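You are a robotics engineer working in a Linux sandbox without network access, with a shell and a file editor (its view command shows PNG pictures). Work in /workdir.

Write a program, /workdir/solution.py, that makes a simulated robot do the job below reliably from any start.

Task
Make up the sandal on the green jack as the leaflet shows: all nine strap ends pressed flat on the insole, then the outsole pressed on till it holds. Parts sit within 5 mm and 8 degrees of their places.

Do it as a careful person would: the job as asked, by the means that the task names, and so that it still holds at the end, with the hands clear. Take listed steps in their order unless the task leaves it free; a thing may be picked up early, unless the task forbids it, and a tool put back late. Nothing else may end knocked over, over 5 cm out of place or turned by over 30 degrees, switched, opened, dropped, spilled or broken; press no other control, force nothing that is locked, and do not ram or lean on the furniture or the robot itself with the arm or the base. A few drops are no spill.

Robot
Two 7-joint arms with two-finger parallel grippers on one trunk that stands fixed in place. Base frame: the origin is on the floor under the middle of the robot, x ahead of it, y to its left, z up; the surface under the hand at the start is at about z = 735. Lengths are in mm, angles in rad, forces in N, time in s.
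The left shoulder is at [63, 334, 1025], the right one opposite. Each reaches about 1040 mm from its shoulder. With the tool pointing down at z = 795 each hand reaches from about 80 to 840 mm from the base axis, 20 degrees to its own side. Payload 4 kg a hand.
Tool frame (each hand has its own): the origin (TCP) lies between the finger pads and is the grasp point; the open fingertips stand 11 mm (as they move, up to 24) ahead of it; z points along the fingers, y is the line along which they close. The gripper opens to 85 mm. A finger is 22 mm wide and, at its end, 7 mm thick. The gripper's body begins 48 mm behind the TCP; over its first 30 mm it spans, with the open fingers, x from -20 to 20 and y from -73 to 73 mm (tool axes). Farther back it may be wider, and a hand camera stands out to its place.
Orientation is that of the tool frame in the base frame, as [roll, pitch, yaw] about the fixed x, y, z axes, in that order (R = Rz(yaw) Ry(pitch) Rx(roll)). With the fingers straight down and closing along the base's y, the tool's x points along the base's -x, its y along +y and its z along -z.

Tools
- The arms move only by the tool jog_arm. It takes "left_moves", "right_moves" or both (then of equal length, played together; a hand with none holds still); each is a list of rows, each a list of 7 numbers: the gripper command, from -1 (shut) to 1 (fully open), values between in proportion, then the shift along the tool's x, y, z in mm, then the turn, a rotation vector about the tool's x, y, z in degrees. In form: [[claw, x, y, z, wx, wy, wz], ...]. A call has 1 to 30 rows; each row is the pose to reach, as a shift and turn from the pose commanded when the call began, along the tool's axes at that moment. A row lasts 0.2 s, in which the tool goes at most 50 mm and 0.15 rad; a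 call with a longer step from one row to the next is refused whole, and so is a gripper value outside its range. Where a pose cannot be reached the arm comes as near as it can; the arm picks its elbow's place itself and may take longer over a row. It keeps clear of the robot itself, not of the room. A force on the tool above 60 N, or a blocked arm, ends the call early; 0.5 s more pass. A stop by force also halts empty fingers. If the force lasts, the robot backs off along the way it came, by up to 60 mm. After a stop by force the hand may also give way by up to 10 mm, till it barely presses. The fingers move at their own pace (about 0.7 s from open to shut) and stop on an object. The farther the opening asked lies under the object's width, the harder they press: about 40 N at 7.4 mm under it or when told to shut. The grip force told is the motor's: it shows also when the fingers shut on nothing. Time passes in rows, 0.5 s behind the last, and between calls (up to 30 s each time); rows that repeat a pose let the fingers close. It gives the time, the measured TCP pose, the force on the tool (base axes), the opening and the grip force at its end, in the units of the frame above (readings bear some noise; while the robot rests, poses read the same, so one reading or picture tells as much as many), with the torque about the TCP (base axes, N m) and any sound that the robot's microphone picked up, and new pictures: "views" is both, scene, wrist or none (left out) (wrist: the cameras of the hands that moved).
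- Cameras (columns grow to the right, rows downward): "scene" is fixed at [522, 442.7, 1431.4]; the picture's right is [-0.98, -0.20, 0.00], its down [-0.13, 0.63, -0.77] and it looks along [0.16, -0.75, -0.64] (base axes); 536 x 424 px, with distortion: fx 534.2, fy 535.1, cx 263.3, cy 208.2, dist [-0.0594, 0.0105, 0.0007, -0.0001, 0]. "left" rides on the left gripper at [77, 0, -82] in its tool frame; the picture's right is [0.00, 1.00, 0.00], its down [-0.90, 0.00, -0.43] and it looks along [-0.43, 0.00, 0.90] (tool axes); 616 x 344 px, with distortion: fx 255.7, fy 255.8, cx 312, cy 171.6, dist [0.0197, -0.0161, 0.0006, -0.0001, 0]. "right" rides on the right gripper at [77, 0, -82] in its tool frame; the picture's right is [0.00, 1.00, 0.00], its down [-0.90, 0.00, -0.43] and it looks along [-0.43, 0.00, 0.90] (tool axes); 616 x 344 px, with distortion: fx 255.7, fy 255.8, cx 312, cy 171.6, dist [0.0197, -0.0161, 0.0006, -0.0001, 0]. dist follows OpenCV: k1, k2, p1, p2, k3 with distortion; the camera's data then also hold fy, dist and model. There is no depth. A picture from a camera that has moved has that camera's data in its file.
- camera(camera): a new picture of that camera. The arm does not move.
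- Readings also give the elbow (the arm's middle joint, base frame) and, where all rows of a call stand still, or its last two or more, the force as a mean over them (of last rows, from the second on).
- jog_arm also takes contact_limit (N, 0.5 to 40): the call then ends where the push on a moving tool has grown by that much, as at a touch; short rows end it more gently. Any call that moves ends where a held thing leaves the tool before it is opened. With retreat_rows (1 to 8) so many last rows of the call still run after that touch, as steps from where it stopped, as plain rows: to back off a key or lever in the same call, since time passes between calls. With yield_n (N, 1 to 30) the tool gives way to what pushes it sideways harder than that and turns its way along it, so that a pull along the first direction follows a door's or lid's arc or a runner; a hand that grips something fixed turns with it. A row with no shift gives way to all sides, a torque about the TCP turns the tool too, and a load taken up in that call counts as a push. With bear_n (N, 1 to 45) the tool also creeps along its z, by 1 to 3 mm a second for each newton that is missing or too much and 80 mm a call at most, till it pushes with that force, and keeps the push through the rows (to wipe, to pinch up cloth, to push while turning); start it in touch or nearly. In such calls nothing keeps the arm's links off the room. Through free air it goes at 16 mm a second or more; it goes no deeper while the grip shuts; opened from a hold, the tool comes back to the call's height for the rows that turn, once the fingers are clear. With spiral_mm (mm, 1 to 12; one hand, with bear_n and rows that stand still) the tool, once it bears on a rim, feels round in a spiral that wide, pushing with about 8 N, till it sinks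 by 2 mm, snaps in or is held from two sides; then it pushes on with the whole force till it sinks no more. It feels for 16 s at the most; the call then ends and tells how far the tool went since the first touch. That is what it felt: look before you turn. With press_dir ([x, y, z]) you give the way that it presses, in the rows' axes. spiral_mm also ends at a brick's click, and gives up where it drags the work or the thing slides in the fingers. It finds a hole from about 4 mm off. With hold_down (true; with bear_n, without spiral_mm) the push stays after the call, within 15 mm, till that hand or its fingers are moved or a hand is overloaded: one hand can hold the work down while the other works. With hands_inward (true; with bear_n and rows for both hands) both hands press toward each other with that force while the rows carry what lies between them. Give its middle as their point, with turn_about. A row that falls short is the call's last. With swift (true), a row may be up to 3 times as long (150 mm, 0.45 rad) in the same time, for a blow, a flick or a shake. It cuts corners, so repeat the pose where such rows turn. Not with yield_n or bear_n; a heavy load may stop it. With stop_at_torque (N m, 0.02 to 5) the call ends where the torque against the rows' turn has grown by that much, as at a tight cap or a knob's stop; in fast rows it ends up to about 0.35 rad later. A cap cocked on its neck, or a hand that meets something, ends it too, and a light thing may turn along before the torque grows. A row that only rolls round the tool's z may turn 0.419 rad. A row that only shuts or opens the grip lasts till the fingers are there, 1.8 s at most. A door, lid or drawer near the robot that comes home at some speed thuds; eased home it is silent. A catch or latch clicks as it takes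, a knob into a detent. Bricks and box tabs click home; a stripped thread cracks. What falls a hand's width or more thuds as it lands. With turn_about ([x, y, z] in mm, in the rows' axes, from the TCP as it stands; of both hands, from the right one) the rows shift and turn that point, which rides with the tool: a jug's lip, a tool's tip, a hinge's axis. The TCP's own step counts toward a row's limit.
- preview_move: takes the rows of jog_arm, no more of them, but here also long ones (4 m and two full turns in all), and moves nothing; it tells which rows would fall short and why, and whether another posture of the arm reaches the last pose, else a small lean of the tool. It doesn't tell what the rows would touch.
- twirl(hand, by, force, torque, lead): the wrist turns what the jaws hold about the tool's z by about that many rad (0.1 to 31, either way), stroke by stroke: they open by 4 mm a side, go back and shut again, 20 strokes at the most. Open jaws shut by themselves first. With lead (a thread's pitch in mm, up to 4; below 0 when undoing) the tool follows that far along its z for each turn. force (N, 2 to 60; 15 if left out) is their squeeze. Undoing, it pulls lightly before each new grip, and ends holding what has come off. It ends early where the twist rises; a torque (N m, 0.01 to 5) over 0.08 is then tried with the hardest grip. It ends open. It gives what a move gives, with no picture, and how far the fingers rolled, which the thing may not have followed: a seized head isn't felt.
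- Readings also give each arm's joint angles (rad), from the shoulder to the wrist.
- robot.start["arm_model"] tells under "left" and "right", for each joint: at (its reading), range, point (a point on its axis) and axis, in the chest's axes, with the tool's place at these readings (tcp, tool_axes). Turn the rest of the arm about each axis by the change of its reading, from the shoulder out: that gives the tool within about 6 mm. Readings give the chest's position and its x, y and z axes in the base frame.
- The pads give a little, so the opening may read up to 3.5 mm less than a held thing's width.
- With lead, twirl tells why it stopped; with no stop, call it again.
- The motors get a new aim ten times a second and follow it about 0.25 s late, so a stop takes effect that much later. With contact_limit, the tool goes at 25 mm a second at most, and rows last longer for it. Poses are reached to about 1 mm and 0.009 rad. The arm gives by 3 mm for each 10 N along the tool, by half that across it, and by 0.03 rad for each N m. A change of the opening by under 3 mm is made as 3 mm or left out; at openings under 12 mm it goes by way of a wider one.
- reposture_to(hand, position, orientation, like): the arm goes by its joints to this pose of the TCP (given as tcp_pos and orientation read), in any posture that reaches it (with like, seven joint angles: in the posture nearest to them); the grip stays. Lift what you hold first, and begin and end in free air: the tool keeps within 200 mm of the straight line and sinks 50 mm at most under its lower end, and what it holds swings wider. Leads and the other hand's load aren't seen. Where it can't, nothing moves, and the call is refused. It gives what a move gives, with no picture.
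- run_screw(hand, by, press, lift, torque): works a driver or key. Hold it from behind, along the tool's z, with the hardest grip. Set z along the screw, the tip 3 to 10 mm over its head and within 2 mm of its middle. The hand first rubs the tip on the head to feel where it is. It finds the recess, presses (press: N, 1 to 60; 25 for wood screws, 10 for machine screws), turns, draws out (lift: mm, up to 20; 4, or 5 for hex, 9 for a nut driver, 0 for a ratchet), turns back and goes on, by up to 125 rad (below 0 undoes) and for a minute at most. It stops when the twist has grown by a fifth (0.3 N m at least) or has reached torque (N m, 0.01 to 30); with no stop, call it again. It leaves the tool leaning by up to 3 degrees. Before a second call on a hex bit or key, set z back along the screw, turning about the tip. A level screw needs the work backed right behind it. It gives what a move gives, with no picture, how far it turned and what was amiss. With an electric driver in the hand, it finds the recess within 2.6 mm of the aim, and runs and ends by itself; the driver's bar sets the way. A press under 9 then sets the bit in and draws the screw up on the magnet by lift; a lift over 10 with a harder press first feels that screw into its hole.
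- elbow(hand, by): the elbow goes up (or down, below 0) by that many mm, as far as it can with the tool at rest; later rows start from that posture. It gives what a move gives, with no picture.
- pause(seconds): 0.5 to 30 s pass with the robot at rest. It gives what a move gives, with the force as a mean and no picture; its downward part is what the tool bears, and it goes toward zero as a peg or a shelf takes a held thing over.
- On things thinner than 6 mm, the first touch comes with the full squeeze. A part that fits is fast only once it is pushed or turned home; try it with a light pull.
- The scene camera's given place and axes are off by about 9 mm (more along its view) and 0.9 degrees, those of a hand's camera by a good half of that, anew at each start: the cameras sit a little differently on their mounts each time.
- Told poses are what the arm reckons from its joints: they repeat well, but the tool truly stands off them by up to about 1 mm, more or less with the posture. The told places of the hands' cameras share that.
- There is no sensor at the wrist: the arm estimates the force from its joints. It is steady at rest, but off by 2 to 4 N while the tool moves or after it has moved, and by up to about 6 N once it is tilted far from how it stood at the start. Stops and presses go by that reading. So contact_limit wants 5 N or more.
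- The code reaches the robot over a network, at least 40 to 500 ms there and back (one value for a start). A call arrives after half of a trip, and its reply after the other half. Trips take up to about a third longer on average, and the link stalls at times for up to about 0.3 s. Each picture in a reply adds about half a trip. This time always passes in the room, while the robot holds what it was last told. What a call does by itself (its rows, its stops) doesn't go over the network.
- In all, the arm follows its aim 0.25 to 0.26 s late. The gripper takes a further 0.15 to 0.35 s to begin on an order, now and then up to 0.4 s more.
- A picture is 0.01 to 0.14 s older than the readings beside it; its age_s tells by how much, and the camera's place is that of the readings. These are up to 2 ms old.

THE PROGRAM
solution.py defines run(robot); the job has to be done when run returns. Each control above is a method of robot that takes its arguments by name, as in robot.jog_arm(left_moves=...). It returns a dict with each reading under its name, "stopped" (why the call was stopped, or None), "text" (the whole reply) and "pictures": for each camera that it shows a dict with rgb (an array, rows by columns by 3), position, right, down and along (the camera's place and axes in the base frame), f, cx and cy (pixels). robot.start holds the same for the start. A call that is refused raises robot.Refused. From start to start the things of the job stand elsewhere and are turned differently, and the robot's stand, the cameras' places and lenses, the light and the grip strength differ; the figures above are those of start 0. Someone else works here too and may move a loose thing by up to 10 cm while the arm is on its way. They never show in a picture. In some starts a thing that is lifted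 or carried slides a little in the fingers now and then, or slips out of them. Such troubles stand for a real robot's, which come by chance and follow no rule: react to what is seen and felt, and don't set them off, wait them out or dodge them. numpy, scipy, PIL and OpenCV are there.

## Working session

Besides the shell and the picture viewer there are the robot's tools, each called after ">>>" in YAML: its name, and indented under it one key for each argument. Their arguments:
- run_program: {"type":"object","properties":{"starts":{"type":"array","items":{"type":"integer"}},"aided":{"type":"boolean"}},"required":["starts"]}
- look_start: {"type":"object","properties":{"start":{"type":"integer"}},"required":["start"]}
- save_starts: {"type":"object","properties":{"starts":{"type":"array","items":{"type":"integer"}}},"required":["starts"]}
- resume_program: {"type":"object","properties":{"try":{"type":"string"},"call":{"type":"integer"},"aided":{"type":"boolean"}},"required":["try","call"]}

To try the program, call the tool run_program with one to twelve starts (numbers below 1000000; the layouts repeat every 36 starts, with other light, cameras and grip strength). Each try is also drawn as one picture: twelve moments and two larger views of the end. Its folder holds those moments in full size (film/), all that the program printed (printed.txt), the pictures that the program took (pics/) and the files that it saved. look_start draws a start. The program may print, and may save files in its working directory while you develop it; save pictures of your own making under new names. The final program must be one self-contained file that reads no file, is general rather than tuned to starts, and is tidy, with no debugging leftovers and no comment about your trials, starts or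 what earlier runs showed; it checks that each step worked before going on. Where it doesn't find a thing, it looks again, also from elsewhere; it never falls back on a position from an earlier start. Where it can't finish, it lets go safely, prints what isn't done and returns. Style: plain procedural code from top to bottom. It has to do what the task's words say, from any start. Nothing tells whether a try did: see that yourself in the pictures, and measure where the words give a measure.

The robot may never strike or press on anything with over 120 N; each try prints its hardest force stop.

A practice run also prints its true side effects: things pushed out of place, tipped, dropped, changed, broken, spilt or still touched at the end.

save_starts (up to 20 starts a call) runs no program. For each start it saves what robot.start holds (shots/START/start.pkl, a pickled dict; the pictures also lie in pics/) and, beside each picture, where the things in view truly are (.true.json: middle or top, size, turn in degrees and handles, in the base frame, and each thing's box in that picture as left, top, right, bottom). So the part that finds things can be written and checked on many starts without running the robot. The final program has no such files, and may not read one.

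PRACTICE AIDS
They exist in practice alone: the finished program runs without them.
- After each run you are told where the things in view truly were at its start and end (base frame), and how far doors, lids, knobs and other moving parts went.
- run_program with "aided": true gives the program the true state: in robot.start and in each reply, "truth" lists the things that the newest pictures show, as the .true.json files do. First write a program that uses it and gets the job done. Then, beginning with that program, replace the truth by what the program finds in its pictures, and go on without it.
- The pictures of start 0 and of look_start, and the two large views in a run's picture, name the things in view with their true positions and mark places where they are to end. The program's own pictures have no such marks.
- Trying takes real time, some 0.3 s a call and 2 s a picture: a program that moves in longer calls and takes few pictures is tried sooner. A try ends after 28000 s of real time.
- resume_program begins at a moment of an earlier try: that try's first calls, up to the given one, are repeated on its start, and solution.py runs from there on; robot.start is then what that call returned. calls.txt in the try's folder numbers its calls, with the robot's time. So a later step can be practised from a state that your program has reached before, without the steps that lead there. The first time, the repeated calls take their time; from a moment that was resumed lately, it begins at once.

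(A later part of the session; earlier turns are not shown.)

```bash
cd /workdir && cat p/d_move.py; cat hook.py; cat mk.sh; cat lg.sh; cat drop2.py x.py
```

```text
# ------------------------------------------------------------------------------ moving

WRIST, ARM_REACH = 309.0, 715.0  # from the wrist to the TCP, and from the shoulder to the wrist
CLEAR = TABLE + 150  # all that moves above this height passes over the work
PARKED = {"left": pointing_down((340, 510, 1030), 180), "right": pointing_down((340, -510, 1030), 180)}


def tool(hand):
    return frame(world["reading"][hand + "_tcp_pos"], np.degrees(world["reading"][hand + "_orientation"]))


def gap_of(hand):
    return world["reading"][hand + "_finger_gap"]


def joints(hand):
    return np.array(world["reading"][hand + "_joint angles"])


def shoulder(hand):
    return np.add(world["arm"][hand]["point"][1], world["chest"])


def arm_chain(hand, angles):
    """For each set of joint angles the tool's pose, and a point and the direction of each axis."""
    model = world["arm"][hand]
    turn, shift, points, axes = np.tile(np.eye(3), (len(angles), 1, 1)), world["chest"], [], []
    for point, axis, change in zip(model["point"], unit(np.array(model["axis"])), (angles - model["at"]).T):
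        points.append(turn @ point + shift)
        axes.append(turn @ axis)
        turn = turn @ Rotation.from_rotvec(np.outer(change, axis)).as_matrix()
        shift = points[-1] - turn @ point
    poses = np.tile(np.eye(4), (len(angles), 1, 1))
    poses[:, :3, 3] = turn @ model["tcp"] + shift
    poses[:, :3, :3] = turn @ Rotation.from_matrix(np.transpose(model["tool_axes"])).as_matrix()
    return poses, np.stack(points, 1), np.stack(axes, 1)


def wrist_offset(hand, poses):
    return poses[..., :3, 3] - WRIST * poses[..., :3, 2] - shoulder(hand)


def solve_arm(hand, poses):
    """Joint angles for each pose, with the elbow up, and by how much they miss it."""
    poses, model = np.reshape(poses, (-1, 4, 4)), world["arm"][hand]
    low, high = np.array(model["range"])[:6].T
    wrist = wrist_offset(hand, poses)
    angles = np.tile([0, 0.6, 0, 1.4, 0, 1.0, 0], (len(poses), 1))
    angles[:, 0] = np.arctan2(wrist[:, 1], wrist[:, 0]) * model["axis"][0][2]
    reached, _, axes = arm_chain(hand, angles)
    roll = Rotation.from_matrix((inv(reached) @ poses)[:, :3, :3]).as_quat()
    angles[:, 6] = 2 * np.arctan2(roll[:, 2], roll[:, 3]) * np.sign((axes[:, 6] * reached[:, :3, 2]).sum(1))
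    for damping, easing in [(400, 0.15)] * 35 + [(25, 0)] * 15:
        reached, points, axes = arm_chain(hand, angles)
        miss = np.c_[poses[:, :3, 3] - reached[:, :3, 3], 300 * np.radians(turn_of(poses @ inv(reached)))]
        columns = np.concatenate([np.cross(axes, reached[:, None, :3, 3] - points), 300 * axes], 2)
        jacobian = columns.transpose(0, 2, 1)
        ease = -easing * (angles * [0, 0, 1, 0, 0.3, 0, 0])[..., None]
        rest = miss[..., None] - jacobian @ ease
        step = ease + columns @ np.linalg.solve(jacobian @ columns + damping * np.eye(6), rest)
        angles += step[..., 0] * np.minimum(1, 0.3 / (abs(step).max(1) + 1e-9))
        angles[:, :6] = np.clip(angles[:, :6], low + [0.1, 0.1, 0.1, 0.2, 0.1, 0.1], high - 0.1)
    angles[:, 6] = (angles[:, 6] + np.pi) % (2 * np.pi) - np.pi
    return angles, norm(miss, axis=1)


def strain(hand, poses):
    """How awkward each pose is for the arm: 0 at ease, infinite out of reach."""
    poses = np.array(poses)
    stretch = norm(wrist_offset(hand, poses), axis=-1)
    near, cost = stretch < ARM_REACH + 12, np.full(stretch.shape, np.inf)
    if near.any():
        angles, miss = solve_arm(hand, poses[near])
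        across = -np.sign(shoulder(hand)[1]) * poses[near][:, 1, 3]
        over = np.c_[(stretch[near] - ARM_REACH + 15) / 15, (abs(angles[:, 5:]) - (1.75, 2.4)) / 0.15,
                     (across - 240) / 50]
        cost[near] = np.where(miss < 1, np.square(np.maximum(over, 0)).sum(1), np.inf)
    return cost


def hand_hull(gap):
    wrist = [circle(0, 0, z, 39, 30)[:, :3] for z in range(-98, -300, -8)]
    return np.vstack([box_hull(box, 6) for box in finger_boxes(gap)] + [box_hull(box, 9) for box in HAND_BOXES] + wrist)


def burden(hand):
    """Points of the hand, of what it holds and of the room that this may sag into, in the tool frame."""
    hull = hand_hull(gap_of(hand))
    if hand not in world["held"]:
        return hull
    name, hold = world["held"][hand]
    return np.vstack([hull, carry(hold, world["shapes"][name]["hull"] - (0, 0, 30))])


def aloft(hand, pose, hull):
    """The pose raised till the hull is clear of the work, and drawn in till the arm reaches it."""
    pose = raised(pose, max(0, CLEAR - carry(pose, hull)[:, 2].min()))
    wrist = wrist_offset(hand, pose)
    excess = norm(wrist[:2]) - np.sqrt(max(ARM_REACH ** 2 - wrist[2] ** 2, 0))
    return frame((*(-unit(wrist[:2]) * max(0, excess)), 0)) @ pose


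def between(a, b, step):
    turn = turn_of(inv(a) @ b)
    n = int(max(norm(b[:3, 3] - a[:3, 3]) / step, norm(turn) / 7.5)) + 1
    return [frame((b[:3, 3] - a[:3, 3]) * k / n) @ a @ twist((0, 0, 0), turn * k / n) for k in range(1, n + 1)]


def move(hand, *way, step=40, gap=None, hold=0, **options):
    """Goes straight through the poses, at most step mm a row, and stays for hold rows.
    Tells whether it got through without a stop."""
    if gap is not None:
        world["grip"][hand] = float(np.clip(gap / 42.5 - 1, -1, 1))
    origin = tool(hand)
    way = [origin, *(way or [origin])]
    path = [pose for a, b in zip(way, way[1:]) for pose in between(a, b, step)] + [way[-1]] * hold
    for first in range(0, len(path), 30):
        steps = inv(origin) @ np.array(path[first:first + 30])
        rows = np.c_[np.full(len(steps), world["grip"][hand]), steps[:, :3, 3], turn_of(steps)]
        world["reading"] = world["robot"].jog_arm(**{hand + "_moves": rows.tolist()}, **options)
        if world["reading"]["stopped"]:
            return False
        origin = origin @ steps[-1]
    return True


def settle(hand, goal, **options):
    """Takes out what is left between the tool and the goal. Tells whether it is there."""
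    for _ in range(3):
        distance, angle = apart(tool(hand), goal)
        if distance < 0.6 and angle < 0.4 or distance > 40 or not move(hand, goal, step=10, hold=1, **options):
            break
    distance, angle = apart(tool(hand), goal)
    return distance < 2.5 and angle < 2


def travel(hand, goal, gap=None):
    """Goes up, across above the work and down to the goal, turning as the joints would.
    Tells whether it got through without a stop."""
    hull, here = burden(hand), tool(hand)
    first, last = aloft(hand, here, hull), aloft(hand, goal, hull)
    change = solve_arm(hand, goal)[0][0] - joints(hand)
    shares = np.linspace(0, 1, 2 + int(max(abs(change).max() / 0.3, apart(first, last)[0] / 110)))[1:-1, None]
    way = arm_chain(hand, joints(hand) + shares * change)[0] if len(shares) else np.zeros((0, 4, 4))
    way[:, :3, 3] = first[:3, 3] + shares * (last[:3, 3] - first[:3, 3])
    if apart(here, first)[0] > 2 and not move(hand, first):
        return False
    down = [goal] if apart(last, goal)[0] > 0.1 else []
    return move(hand, *[aloft(hand, pose, hull) for pose in way], last, *down, gap=gap, hold=3)


def park(hand):
    if apart(tool(hand), PARKED[hand])[0] > 30 and not travel(hand, PARKED[hand]):
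        raise RuntimeError(f"the {hand} arm was stopped on its way aside")


def unwind(hand):
    """Where the upper arm has tipped over backward, the shoulder winds toward its end. This undoes that."""
    if joints(hand)[1] < -0.15:
        park(hand)
        position, orientation = [world["reading"][hand + key] for key in ("_tcp_pos", "_orientation")]
        like = solve_arm(hand, tool(hand))[0][0].tolist()
        world["reading"] = world["robot"].reposture_to(hand=hand, position=position, orientation=orientation, like=like)


def other(hand):
    return HANDS[hand == "left"]


def leaning(hand, pose, point, angle):
    """The pose leant about a point toward the hand's shoulder."""
    axis = unit(np.cross((0, 0, 1), shoulder(hand) - point))
    return twist(point, axis * angle) @ frame(-np.array(point)) @ pose


def snap(hand):
    return make_view(hand, world["robot"].camera(camera=hand)["pictures"][hand], gap_of(hand))


def look(hand, target, distance, angles=(0, 0, 0)):
    """A view of the target with the open hand: from above, or swung round it by the angles."""
    aim = frame(target, angles) @ frame((0, 0, distance), (0, -8, 180)) @ frame(angles=(180, 0, 90))
    hull = hand_hull(85)
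    poses = [leaning(hand, aim @ inv(world["mount"][hand]), target, angle) for angle in range(0, 46, 5)]
    poses = [aloft(hand, pose, hull) for pose in poses]
    unwind(hand)
    if not travel(hand, poses[(strain(hand, poses) + np.arange(len(poses))).argmin()], gap=85):
        raise RuntimeError(f"the {hand} arm was stopped on its way to look")
    return snap(hand)




# ===== practice hook =====
import pickle, sys, traceback, time, copy
np.set_printoptions(precision=1, suppress=True, linewidth=200)
LOG = dict(calls=[], events=[], n=0, truth={})
NAMES = dict(upper='moulded upper', last='drilled last', insole='cemented insole', outsole='filled outsole')
ORD = 'first second third fourth fifth sixth seventh eighth ninth'.split()
TXT = open('log.txt', 'w')
def six(M): return np.r_[M[:3, 3], Rotation.from_matrix(M[:3, :3]).as_euler('xyz', degrees=True)]
def say(*a): print(LOG['n'], '%.0fs' % world['reading']['time'], *a, file=TXT, flush=True)
def where():
    return '/'.join(f.name for f in traceback.extract_stack() if f.name in globals() and f.name not in ('run', 'where', 'move', '_run'))
class Spy:
    def __init__(s, r): s.r = r; s.start = r.start; s.Refused = r.Refused
    def __getattr__(s, k):
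        def f(**kw):
            try: r = getattr(s.r, k)(**kw)
            except s.Refused as e: say('REFUSED', k, e); raise
            LOG['n'] += 1
            if r.get('truth'):
                LOG['truth'] = {t['name']: t for t in r['truth']}
            e = dict(n=LOG['n'], kind=k, where=where(), kw={a: b for a, b in kw.items()}, reply={a: b for a, b in r.items() if a not in ('pictures', 'truth')})
            if r.get('pictures'):
                e['pics'] = {h: dict(p, rgb=cv2.imencode('.png', p['rgb'])[1]) for h, p in r['pictures'].items()}
                e['truth'] = LOG['truth']; e['reading'] = {a: b for a, b in world['reading'].items() if a not in ('pictures', 'truth')}
                e['world'] = copy.deepcopy({a: world[a] for a in ('mount', 'mount_error', 'jack', 'poses', 'held', 'grip', 'gains') if a in world})
            LOG['calls'].append(e)
            if k == 'jog_arm':
                h = 'left' if 'left_moves' in kw else 'right'
                if r['stopped'] or r.get('sound') or 'bear_n' in kw: say('  ', e['where'], h, 'stop:', (r['stopped'] or '')[11:80], 'sound:', r.get('sound'), 'F', r[h + '_force'], 'at', r[h + '_tcp_pos'], 'gap', r[h + '_finger_gap'])
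            return r
        return f
def true_pose(n, T=None):
    T = T or LOG['truth']
    if NAMES[n] not in T: return None
    t = T[NAMES[n]]; M = frame(t['centre'], (0, 0, t['yaw']))
    if n == 'upper':
        A = [(0, 0, 0)]; B = [t['centre']]
        for o, s in zip(ORD, STRAPS):
            if o + ' strap end' in T: A.append((s[0], s[1], 34.5)); B.append(T[o + ' strap end']['pivot'])
        if len(A) > 3:
            A, B = np.array(A), np.array(B); M[:3, :3] = Rotation.align_vectors(B - B.mean(0), A - A.mean(0))[0].as_matrix(); M[:3, 3] = B.mean(0) - M[:3, :3] @ A.mean(0)
    return M
def err(n, P):
    T = true_pose(n)
    return '' if T is None else f"err {six(inv(T) @ P)} tilt {LOG['truth'][NAMES[n]]['tilt']}"
def rel(P): return six(inv(world['poses']['jack']) @ P)
def state():
    return ' '.join(f"{n[0]}{rel(true_pose(n))[[0, 1, 2, 5]]}" for n in ORDER if true_pose(n) is not None and norm(rel(true_pose(n))[:2]) < 40) + ' ' + str([LOG['truth'].get(o + ' strap end', {}).get('now') for o in ORD])
def wrap(name, after):
    g = globals()[name]
    def w(*a, **k):
        r = g(*a, **k)
        try: after(r, *a, **k)
        except Exception: say('hook', traceback.format_exc())
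        return r
    globals()[name] = w
_agreement = agreement
def agreement(*a, **k):
    LOG['score'] = _agreement(*a, **k); return LOG['score']
wrap('search', lambda r, n, *a: say('search', n, '%.2f' % r[0], six(r[1]), err(n, r[1]) if n != 'jack' else ''))
wrap('measure', lambda r, n, *a: say('measure', n, '%.2f' % r[0], 'rel', rel(r[1]), err(n, r[1])))
wrap('calibrate', lambda r, h, *a: say('calibrate', h, six(r)[[0, 1, 5]], six(world['mount_error'][h])))
def desc(g):
    G = g['taken']; return 'roll %.0f pitch %.0f yaw %.0f flip %d cost %.1f' % (np.degrees(np.arcsin(G[2,1])), np.degrees(np.arctan(G[2,0]/G[2,2])), np.degrees(np.arctan(-G[0,1]/(G[1,1]+1e-9))), G[0,0]<0, g['cost'])
wrap('drag', lambda r, *a: say('DRAG'))
wrap('put_back', lambda r, *a: say('PUT BACK'))
wrap('stopover', lambda r, *a: say('stopover', r['hand'], r['hand'] and (six(r['seat']), desc(r))))
wrap('grip', lambda r, n, g, *a: say('grip', n, g['hand'], r, 'score %.2f' % LOG['score'], 'gap', gap_of(g['hand']), world['reading'][g['hand'] + '_grasp_force'], desc(g)))
wrap('look_at_held', lambda r, h: say('held', r, '%.2f' % LOG.get('best', 0), 'gap', gap_of(h), 'rel', rel(tool(h) @ world['held'][h][1]), err(world['held'][h][0], tool(h) @ world['held'][h][1])))
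wrap('lay', lambda r, *a: say('lay', r))
wrap('slide', lambda r, *a: say('slid'))
wrap('place', lambda r, n, *a: say('PLACED', n, state()))
wrap('presser', lambda r, *a: say('presser', r[0], six(r[1])[3:]))
wrap('fold', lambda r, h, st, s, d: (not r or d != .5) and say('fold', STRAPS.index(s), d, r))
def _flat(r, s, views):
    t = LOG['truth'].get(ORD[STRAPS.index(s)] + ' strap end', {}).get('now')
    if t is not None and (abs(t) < 10) != r: say('WRONG FLAT', STRAPS.index(s), r, t)
wrap('lies_flat', _flat)
wrap('fold_ends', lambda r, *a: say('FOLDED', state()))
wrap('outsole_holds', lambda r, *a: say('HOLDS', r, state()))
wrap('best_of', lambda r, *a: LOG.update(best=r[0]))
_run = run
def run(robot):
    try: _run(Spy(robot))
    finally:
        say('END', state() if 'jack' in world['poses'] else '', 'cpu', time.process_time())
        pickle.dump(LOG['calls'], open('calls.pkl', 'wb'))
#!/bin/bash
cd /workdir; cat p/*.py "$@" > solution.py; python -m py_compile solution.py && wc -l solution.py
#!/bin/bash
# short log: only the unusual
for d in /workdir/runs/$1_start*; do echo "== $(basename $d) $(cat $d/printed.txt | tail -1 | cut -c1-120)"; python3 - $d <<'P'
import sys,re
L=open(sys.argv[1]+'/log.txt').read().split('\n')
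out=[]
for l in L:
    w=l.split()
    if len(w)<3: continue
    k=w[2]
    if k=='grip': out.append(f"{w[0]}:{w[3][0]}{w[4][0]}{'+' if w[5]=='True' else '-FAIL'}")
    elif k=='held':
        if w[3]!='True' or float(w[4])<.45: out.append(f"held{w[3][0]}{w[4]}")
    elif k=='lay' and w[3]=='False': out.append('LAYFAIL')
    elif k in('slid','DRAG','TUMBLE','PUT','stopover','WRONG','REFUSED','hook'): out.append(k)
    elif k=='fold': out.append(f'f{w[3]}@{w[4]}')
    elif k=='HOLDS': out.append('HOLDS'+w[3])
    elif k=='measure' and float(w[4])<.3: out.append(f'{w[0]}:low-{w[3][0]}')
    elif 'stop:' in l and 'force on the tool changed' not in l and 'stop:  sound' not in l: out.append(f"{w[0]}:STOP({l.split('): ')[1][:24] if '): ' in l else l})")
    elif k=='END': out.append(re.sub(r'\s+',' ',re.sub(r'\[(0\.2|None|, )*\]','',l.split('cpu')[0])))
print(' '.join(out))
P
done


# ===== practice: drops along the carry =====
_lay = lay
TODO = {}
RNG = None
def tumble(hand, seat):
    name, hold = world['held'][hand]
    here = tool(hand) @ hold
    hull = np.vstack([hand_hull(85), carry(hold, world['shapes'][name]['hull'])])
    u = max(0, RNG.uniform(-0.6, 1.0))
    P0 = between(here, frame((0, 0, here[2, 3] - seat[2, 3])) @ seat, 1); P0 = P0[int(u * (len(P0) - 1))]
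    for k in range(3000):
        a = RNG.uniform(0, 6.3)
        P = twist(P0[:3, 3], np.array([np.cos(a), np.sin(a), 0]) * RNG.uniform(0, 75)) @ frame(-P0[:3, 3]) @ P0
        P[2, 3] = RNG.uniform(TABLE + 110, here[2, 3])
        T = P @ inv(hold)
        pts = carry(T, hull)
        if pts[:, 2].min() > TABLE + 60 and clearance(pts, things_but(name)) > 12 and (carry(inv(world["poses"]["jack"]), pts) @ (1, 0, -0.3)).max() < LEAFLET - 10 and T[2, 2] < -0.3 and strain(hand, [T])[0] < 1: break
    else: say('no tumble'); T = tool(hand)
    say('TUMBLE', name, 'u %.2f' % u, six(T @ hold))
    travel(hand, T)
    g = world['grip'][hand]
    move(hand, gap=85, hold=5)
    travel(hand, P0 @ inv(hold))
    move(hand, gap=(g + 1) * 42.5, hold=5)
def lay(hand, seat):
    global RNG
    if RNG is None: RNG = np.random.default_rng(int(abs(world['mount']['left']).sum() * 1e4 + world['robot'].start['right_tcp_pos'][0] * 10) % 100000 + SEED)
    name = world['held'][hand][0]
    if name in TODO:
        TODO.pop(name); tumble(hand, seat); return False
    return _lay(hand, seat)
SEED=0; TODO.update(upper=1, last=1, insole=1, outsole=1)
```

```bash
cd /workdir && ls *.py | tr '\n' ' '; echo; for d in runs/05[0-3]_start* runs/04[3-9]_start*; do grep -E "PLACED outsole|HOLDS" $d/log.txt 2>/dev/null | grep -v "None, None" | sed -E 's/\[0\.[0-9].*//' | sed "s|^|$(basename $d) |" | awk '{$1=$1};1' | cut -c1-190; done | tail -90
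```

```text
ba.py calall.py cam.py cl.py dl.py drop.py drop2.py e1.py e2.py e3.py ed.py final_046.py fit.py hook.py hook2.py kin.py lib0.py lint.py mcal.py mjack.py mklay.py mkset.py mlast.py mlast2.py mont.py mupper.py off.py plantest.py refit.py res.py resume.py rv.py solution.py sv.py t.py t1.py t2.py t3.py t4.py t4s.py t5.py t6.py t7.py t_any.py t_any2.py t_cal.py t_cal2.py t_cal3.py t_cal4.py t_cal5.py t_cross.py t_cross2.py t_cross3.py t_drop.py t_false.py t_fill.py t_flip.py t_hold.py t_last.py t_lay.py t_out.py t_post.py t_pred.py t_press.py t_press2.py t_push.py t_rose.py t_slip.py t_wb.py t_wb2.py t_wb3.py t_wb4.py truth.py tt.py x.py 
050_start3024 440 792s PLACED outsole u[ 6.1 -3.8 85.1 -0.4] l[ 5.8 -1.9 81.7 -0.2] i[ 4.9 -2. 115.7 -0.2] o[ 4.9 -2. 126.7 -0.2]
050_start3028 340 630s PLACED outsole u[ 6.6 -2.1 85.1 0.9] l[ 5.2 1.1 81.7 0.8] i[ 6.2 -0.9 115.7 0.8] o[ 6.2 -0.9 126.7 0.8]
050_start3028 366 692s HOLDS True u[ 7.9 -2.7 85.1 0.2] l[ 6.2 0.1 81.7 -0.2] i[ 6.2 0.1 115.7 0.8] o[ 6.2 0.1 125.7 0.8]
051_start3036 282 494s PLACED outsole u[ 6.6 -1.7 85.1 0.5] l[ 6. 0.1 81.7 0.1] i[ 6. -0.9 115.7 0.1] o[ 6. -0.9 126.7 0.1]
051_start3036 311 555s HOLDS True u[ 7.5 -1.8 85.2 0.1] l[ 6. 0.1 81.7 0.1] i[ 7. -1. 115.7 0.1] o[ 7. -1. 125.7 0.1]
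051_start3037 277 550s PLACED outsole u[ 7.8 -2.5 85.1 0.1] l[ 5.3 -0. 81.7 0.3] i[ 5.3 -0. 115.7 0.3] o[ 5.4 -1. 126.7 0.3]
051_start3037 307 620s HOLDS True u[ 8.7 -2.4 85.3 0.1] l[ 7.2 0.3 81.7 0.3] i[ 6.2 0.2 115.7 0.3] o[ 6.2 0.2 125.7 0.3]
051_start3038 297 498s PLACED outsole u[ 5.8 -2.6 85.1 0.9] l[ 4.8 -0.5 81.7 0.4] i[ 5.7 -1.6 115.7 0.4] o[ 5.7 -1.6 126.7 0.4]
051_start3038 328 559s HOLDS True u[ 7.6 -2.6 85.1 0.8] l[ 5.9 0.4 81.7 0.4] i[ 5.8 -0.6 115.7 0.4] o[ 5.8 -0.6 125.7 0.4]
051_start3039 311 559s PLACED outsole u[ 6.4 -2.7 85.1 0.8] l[ 5.5 0.2 81.7 0.4] i[ 6.5 -0.9 115.7 0.4] o[ 6.5 -0.9 126.7 0.4]
051_start3039 340 624s HOLDS True u[ 7.6 -2.8 85.1 -0.1] l[ 5.5 0.2 81.7 -0.6] i[ 7.4 -1.9 115.7 0.4] o[ 7.4 -1.9 125.7 0.4]
051_start3040 315 612s PLACED outsole u[ 6.9 -2.9 85.1 0.3] l[ 5.2 -1. 81.7 1.2] i[ 6.2 -1.1 115.7 0.2] o[ 5. -1.9 126.7 0.2]
051_start3041 338 638s PLACED outsole u[ 6.7 -1.3 85.1 0.5] l[ 5.3 1.1 81.7 -0.6] i[ 5. -0.9 115.7 -0.6] o[ 5. -0.9 126.7 -0.6]
051_start3041 367 702s HOLDS True u[ 7.2 -2.1 85.2 0.2] l[ 6.3 0.9 81.7 -0.6] i[ 5.8 -2.1 115.7 -0.6] o[ 5.8 -2.1 125.7 -0.6]
051_start3042 320 641s PLACED outsole u[ 6.9 -1. 85.1 0.4] l[ 4.8 0.7 81.7 0.5] i[ 5.8 -0.3 115.7 0.5] o[ 5.8 -0.3 126.7 -0.5]
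051_start3043 277 564s PLACED outsole u[ 7. -1.5 85.2 1.1] l[ 5.7 0.6 81.7 1. ] i[ 5.7 0.6 115.7 1. ] o[ 4.7 -0.4 126.7 1. ]
051_start3044 320 578s PLACED outsole u[ 6.5 -2.1 85.1 0.9] l[ 5.1 0.4 81.7 0.4] i[ 5.2 -0.6 115.7 0.4] o[ 5.2 -0.6 126.7 0.4]
051_start3045 283 501s PLACED outsole u[ 6.5 -1.9 85.1 0.4] l[ 5.1 0.4 81.7 0.2] i[ 5.9 -0.7 115.7 -0.8] o[ 4.8 -1.6 126.7 -0.8]
051_start3046 334 646s PLACED outsole u[ 7.4 -1.4 85.1 0.2] l[ 5.7 1. 81.7 0.7] i[ 6.7 -0. 115.7 0.7] o[ 3.7 0. 125.7 1.7]
051_start3047 313 639s PLACED outsole u[ 7.3 -2.8 85.1 1.4] l[ 6.3 0.1 81.7 0.6] i[ 6. -1.8 115.7 1.6] o[ 5.8 -2.8 126.7 0.6]
051_start3047 339 706s HOLDS True u[ 8.2 -3.1 85.2 1.1] l[ 6.3 0.1 81.7 0.6] i[ 5.8 -2.8 115.7 1.6] o[ 5.8 -2.8 125.7 0.6]
052_start3053 559 1131s PLACED outsole u[ 6.5 -1.2 85.1 0.4] l[ 5.3 1.6 81.7 0.8] i[ 7.2 0.4 115.7 -0.2] o[ 6.2 0.5 126.7 -0.2]
053_start3048 512 1076s PLACED outsole u[ 6.5 -2.1 84.5 0.1] l[ 5.1 0.1 81. 0.3] i[ 5. -0.9 115. -0.7] o[ 5. -1.9 126. 0.3]
053_start3048 536 1126s HOLDS True u[ 6.7 -1.9 84.4 0.2] l[ 5.1 0.1 81. 0.3] i[ 6. -1. 115. -0.7] o[ 6. -1. 125. 0.3]
053_start3050 558 1013s PLACED outsole u[ 6.3 -2. 84.5 0.7] l[ 5.5 1.1 81. 0.3] i[ 5.2 -0.8 115. 1.3] o[ 5.2 -0.8 126. 0.3]
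053_start3051 458 980s PLACED outsole u[ 7.6 -2.6 84.4 0.1] l[ 6. 0.4 81. 0.3] i[ 5.1 -1.6 115. 0.3] o[ 5.1 -1.6 127. 0.3]
053_start3055 657 1244s HOLDS False u[ 5.8 -1.3 84.4 0.3] l[ 5. 0.7 81. -0.2] i[ 4.1 -1.3 115. -0.2] o[ 4.1 -1.3 126. -0.2]
053_start3055 763 1400s PLACED outsole u[ 5.9 -1.3 84.4 0.3] l[ 5. 0.7 81. -0.2] i[ 5.1 -1.3 115. 0.8] o[ 5.1 -1.3 127. -0.2]
053_start3055 791 1452s HOLDS False u[ 6.3 -0.6 84.4 -0.5] l[ 5. 0.7 81. -0.2] i[ 6.1 -1.2 115. 0.8] o[ 6.1 -1.2 127. -0.2]
053_start3055 999 1742s PLACED outsole u[ 6.2 -0.5 84.4 1.8] l[ 4.9 1.7 81. 1.8] i[ 5. -0.3 115. 1.8] o[ 5. -0.3 127. 0.8]
053_start3055 1025 1792s HOLDS False u[ 6.8 -0.9 84.4 0.7] l[ 4.9 1.7 81. 0.8] i[ 5.1 -1.3 115. 1.8] o[ 6.1 -1.2 127. -0.2]
053_start3055 1351 2231s PLACED outsole u[ 7.1 -1.2 84.4 1.8] l[ 5.9 1.8 81. 1.8] i[ 2.1 -0.5 115. 1.8] o[ 5. 0.7 125. 0.8]
053_start3055 1377 2281s HOLDS False u[ 7. -0.9 84.4 1.5] l[ 5.9 1.8 81. 1.8] i[ 2.1 -0.5 115. 1.8] o[ 5. 0.7 125. 0.8]
053_start3055 1503 2482s PLACED outsole u[ 7.3 -0.2 84.4 0.5] l[ 5.9 1.8 81. 0.8] i[ 5. 0.7 115. 0.8] o[ 5. 0.7 126. 0.8]
053_start3055 1529 2531s HOLDS True u[ 7.8 0.3 84.6 0.7] l[ 5.8 2.8 81. 0.8] i[ 6. 0.8 115. 0.8] o[ 6. 0.8 125. 0.8]
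049_start3027 515 999s PLACED outsole u[ 5.6 -1.9 85.1 -2.1] l[ 4.2 -0.2 81.7 -2.6] i[ 5. -2.3 115.7 -0.6] o[ 5.2 -0.3 126.7 0.4]
```

```bash
cd /workdir && sed -n 95,229p p/b_shapes.py
```

```text
def mesh_lines(net):
    """Pairs of neighbouring points of a net, with their normals."""
    skin = skin_of(net)
    return np.concatenate([np.stack(pair, 2).reshape(-1, 2, 6)
                           for pair in ((skin[1:], skin[:-1]), (skin[::2, 1:], skin[::2, :-1]))])


def loft_fill(net):
    """Material inside a stack of outlines."""
    net = np.array([inset(ring, 0.8) for ring in net[1:-1]])
    across = np.roll(net[:, ::-1], 1, 1)
    return np.concatenate([net + (across - net) * u for u in np.linspace(0, 0.5, 40)]).reshape(-1, 3)


def box_edges(x0, x1, y0, y1, z0, z1):
    corners = [(x0, y0), (x1, y0), (x1, y1), (x0, y1), (x0, y0)]
    edges = [line((*a, z), (*b, z), 5) for a, b in zip(corners, corners[1:]) for z in (z0, z1)]
    return np.vstack(edges + [line((*a, z0), (*a, z1), 6) for a in corners[:4]])


def box_fill(*box):
    steps = [np.arange(low + 0.7, high - 0.5, 0.9) for low, high in zip(box[::2], box[1::2])]
    return np.stack(np.meshgrid(*steps), -1).reshape(-1, 3)


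def box_hull(box, spacing):
    steps = [np.linspace(low, high, 2 + int((high - low) / spacing)) for low, high in zip(box[::2], box[1::2])]
    points = np.stack(np.meshgrid(*steps), -1).reshape(-1, 3)
    return points[((points == box[::2]) | (points == box[1::2])).any(1)]


def make_shape(edges, fill, skin, colour, spots, underside=None):
    corner = fill.min(0) - ROOM
    cells = np.round(fill - corner).astype(int)
    grid = np.zeros(cells.max(0) + ROOM + 1, bool)
    grid[tuple(cells.T)] = True
    distance = distance_transform_edt(~grid).astype(np.float32)
    hull = np.argwhere(distance == 1) + corner
    return dict(edges=np.vstack(edges), skin=skin, grid=grid, corner=corner, distance=distance,
                hull=hull[::1 + len(hull) // 700], colour=colour, spots=spots, underside=underside or {})


def jack_shape():
    x, y, z, radius = JACK_BOLT
    bolts = [circle(a * x, b * y, z, radius, 10) for a in (-1, 1) for b in (-1, 1)]
    spots = np.array([(x, y, 50 if x < 16 else 14) for x in (-50, -40, -10, 5, 62, 70) for y in (-16, 0, 16)])
    return make_shape([box_edges(*box) for box in JACK_BOXES] + bolts,
                      np.vstack([box_fill(*box) for box in JACK_BOXES]), NO_SKIN, "green", spots)


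def last_shape():
    def net(n, levels):
        rings = [outline(numbers, z, n) for numbers, z in zip(LAST_CONE, LAST_LEVELS)]
        rings += [inset(outline(SOLE, z, n), by) for by, z in zip(LAST_INSETS, LAST_LEVELS[4:])]
        return PchipInterpolator(LAST_LEVELS, rings)(np.linspace(LAST_LEVELS[0], LAST_LEVELS[-1], levels))

    coarse = net(120, 30)
    return make_shape([curve(coarse[-1]), curve(coarse[0])[::3]], loft_fill(net(300, 75)), mesh_lines(coarse),
                      "wood", inset(coarse[-1], 8)[::5])


def insole_shape():
    top = outline(SOLE, 2, 90)
    return make_shape([curve(inset(top, by)) for by in INSOLE_RIM],
                      loft_fill([outline(SOLE, z, 300) for z in range(-2, 3)]), NO_SKIN, "yellow", inset(top, 6.5)[::3],
                      dict(edges=curve(outline(SOLE, -2, 150)), colour="wood"))


def outsole_shape(squeeze=1.0):
    def net(n, levels):
        rings = [inset(outline(SOLE, z, n), np.interp(z, OUTSOLE_LEVELS, OUTSOLE_INSETS)) for z in levels]
        return np.array(rings) * (1, squeeze, 1)

    rim = curve(inset(outline(SOLE, -4, 120), -3.7) * (1, squeeze, 1))
    filler = [line((*a, -7), (*b, -7), 4) for a, b in zip(FILLER, np.roll(FILLER, 1, 0))]
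    return make_shape([np.zeros((0, 6))], loft_fill(net(300, np.linspace(-7, 7, 17))),
                      mesh_lines(net(120, OUTSOLE_LEVELS)), "white", net(30, [7])[0],
                      dict(edges=np.vstack([rim, *filler]), skin=NO_SKIN))


def strap_axes(strap):
    """Fold point, outward direction and crosswise direction of a strap."""
    x, y, heading = strap[:3]
    out = np.array([np.cos(np.radians(heading)), np.sin(np.radians(heading)), 0])
    return np.array([x, y, FOLD_Z]), out, np.cross((0, 0, 1), out)


def strap_end(strap, flat):
    """From the fold to the tip of a strap's end, lying flat or standing open."""
    return strap[4] * (-strap_axes(strap)[1] if flat else 0.574 * strap_axes(strap)[1] + (0, 0, 0.819))


def end_edges(strap, flat):
    hinge, _, across = strap_axes(strap)
    tip, half = hinge + strap_end(strap, flat), across * strap[3] / 2
    corners = [hinge - half, tip - 0.7 * half, tip + 0.7 * half, hinge + half]
    return np.vstack([line(a, b, 2.5) for a, b in zip(corners, corners[1:])])


def upper_shape(folded=()):
    def cup(n, levels):
        return spline([np.c_[spline(ring, n, True), np.full(n, z)] for ring, z in zip(CUP_RINGS, CUP_LEVELS)], levels)

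    def vamp(n, m):
        sides = spline(rim, 2 * n - 1)
        right, left = sides[:n, None], sides[::-1][:n, None]
        keel = spline([rear[4], *VAMP_KEEL, rim[5]], n)[:, None]
        u, middle = np.linspace(0, np.pi, m)[:, None], (right + left) / 2
        net = middle + (right - left) / 2 * np.cos(u) + (keel - middle) * np.sin(u) ** 0.8
        return (net + (spline(rear, m) - net[0]) * np.linspace(1, 0, n)[:, None, None] ** 3)[:-1]

    rim = np.c_[VAMP_RIM, np.full(len(VAMP_RIM), VAMP_TOP)]
    rear = np.vstack([rim[0], VAMP_REAR, rim[-1]])
    low, high = cup(72, 2)
    edges = [curve(high), curve(inset(high, 1.6)), curve(low)[::2], curve(inset(low, 1.6))[::2],
             curve(spline(rim, 60), False), curve(inset(spline(rim, 60), 1.9, False), False),
             curve(spline(rear, 30), False)]
    walls = np.vstack([*skin_of(cup(400, 50)), *skin_of(vamp(130, 200)[:, ::-1])])
    fill, spots = [walls[:, :3] - depth * walls[:, 3:] for depth in (0.7, 1.4)], []
    u, v = [a.reshape(-1, 1) for a in np.meshgrid(np.linspace(0, 1, 70), np.linspace(-0.9, 0.9, 22))]
    for strap in STRAPS:
        hinge, out, across = strap_axes(strap)
        half, foot = across * strap[3] / 2, np.array([*hinge[:2], strap[5]])
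        end = strap_end(strap, strap in folded)
        edges += [line(p - half, p + half, 4) for p in (foot, hinge)] + [end_edges(strap, strap in folded)]
        edges += [line(foot + side, hinge + side, 3.5) for side in (-half, half)]
        for thick, up in ((-0.4 * out, 0), (0.4 * out, 1.0 * (strap in folded))):
            fill += [foot + (hinge - foot) * u + v * half + thick,
                     hinge + end * u + v * half * (1 - 0.3 * u) + thick + (0, 0, up)]
        spots += [(foot + hinge) / 2, (foot + 4 * hinge) / 5]
    skin = np.vstack([mesh_lines(cup(60, 10)), mesh_lines(vamp(20, 24)[:, ::-1])])
    return make_shape(edges, np.vstack(fill), skin, "pale", np.array(spots))
```

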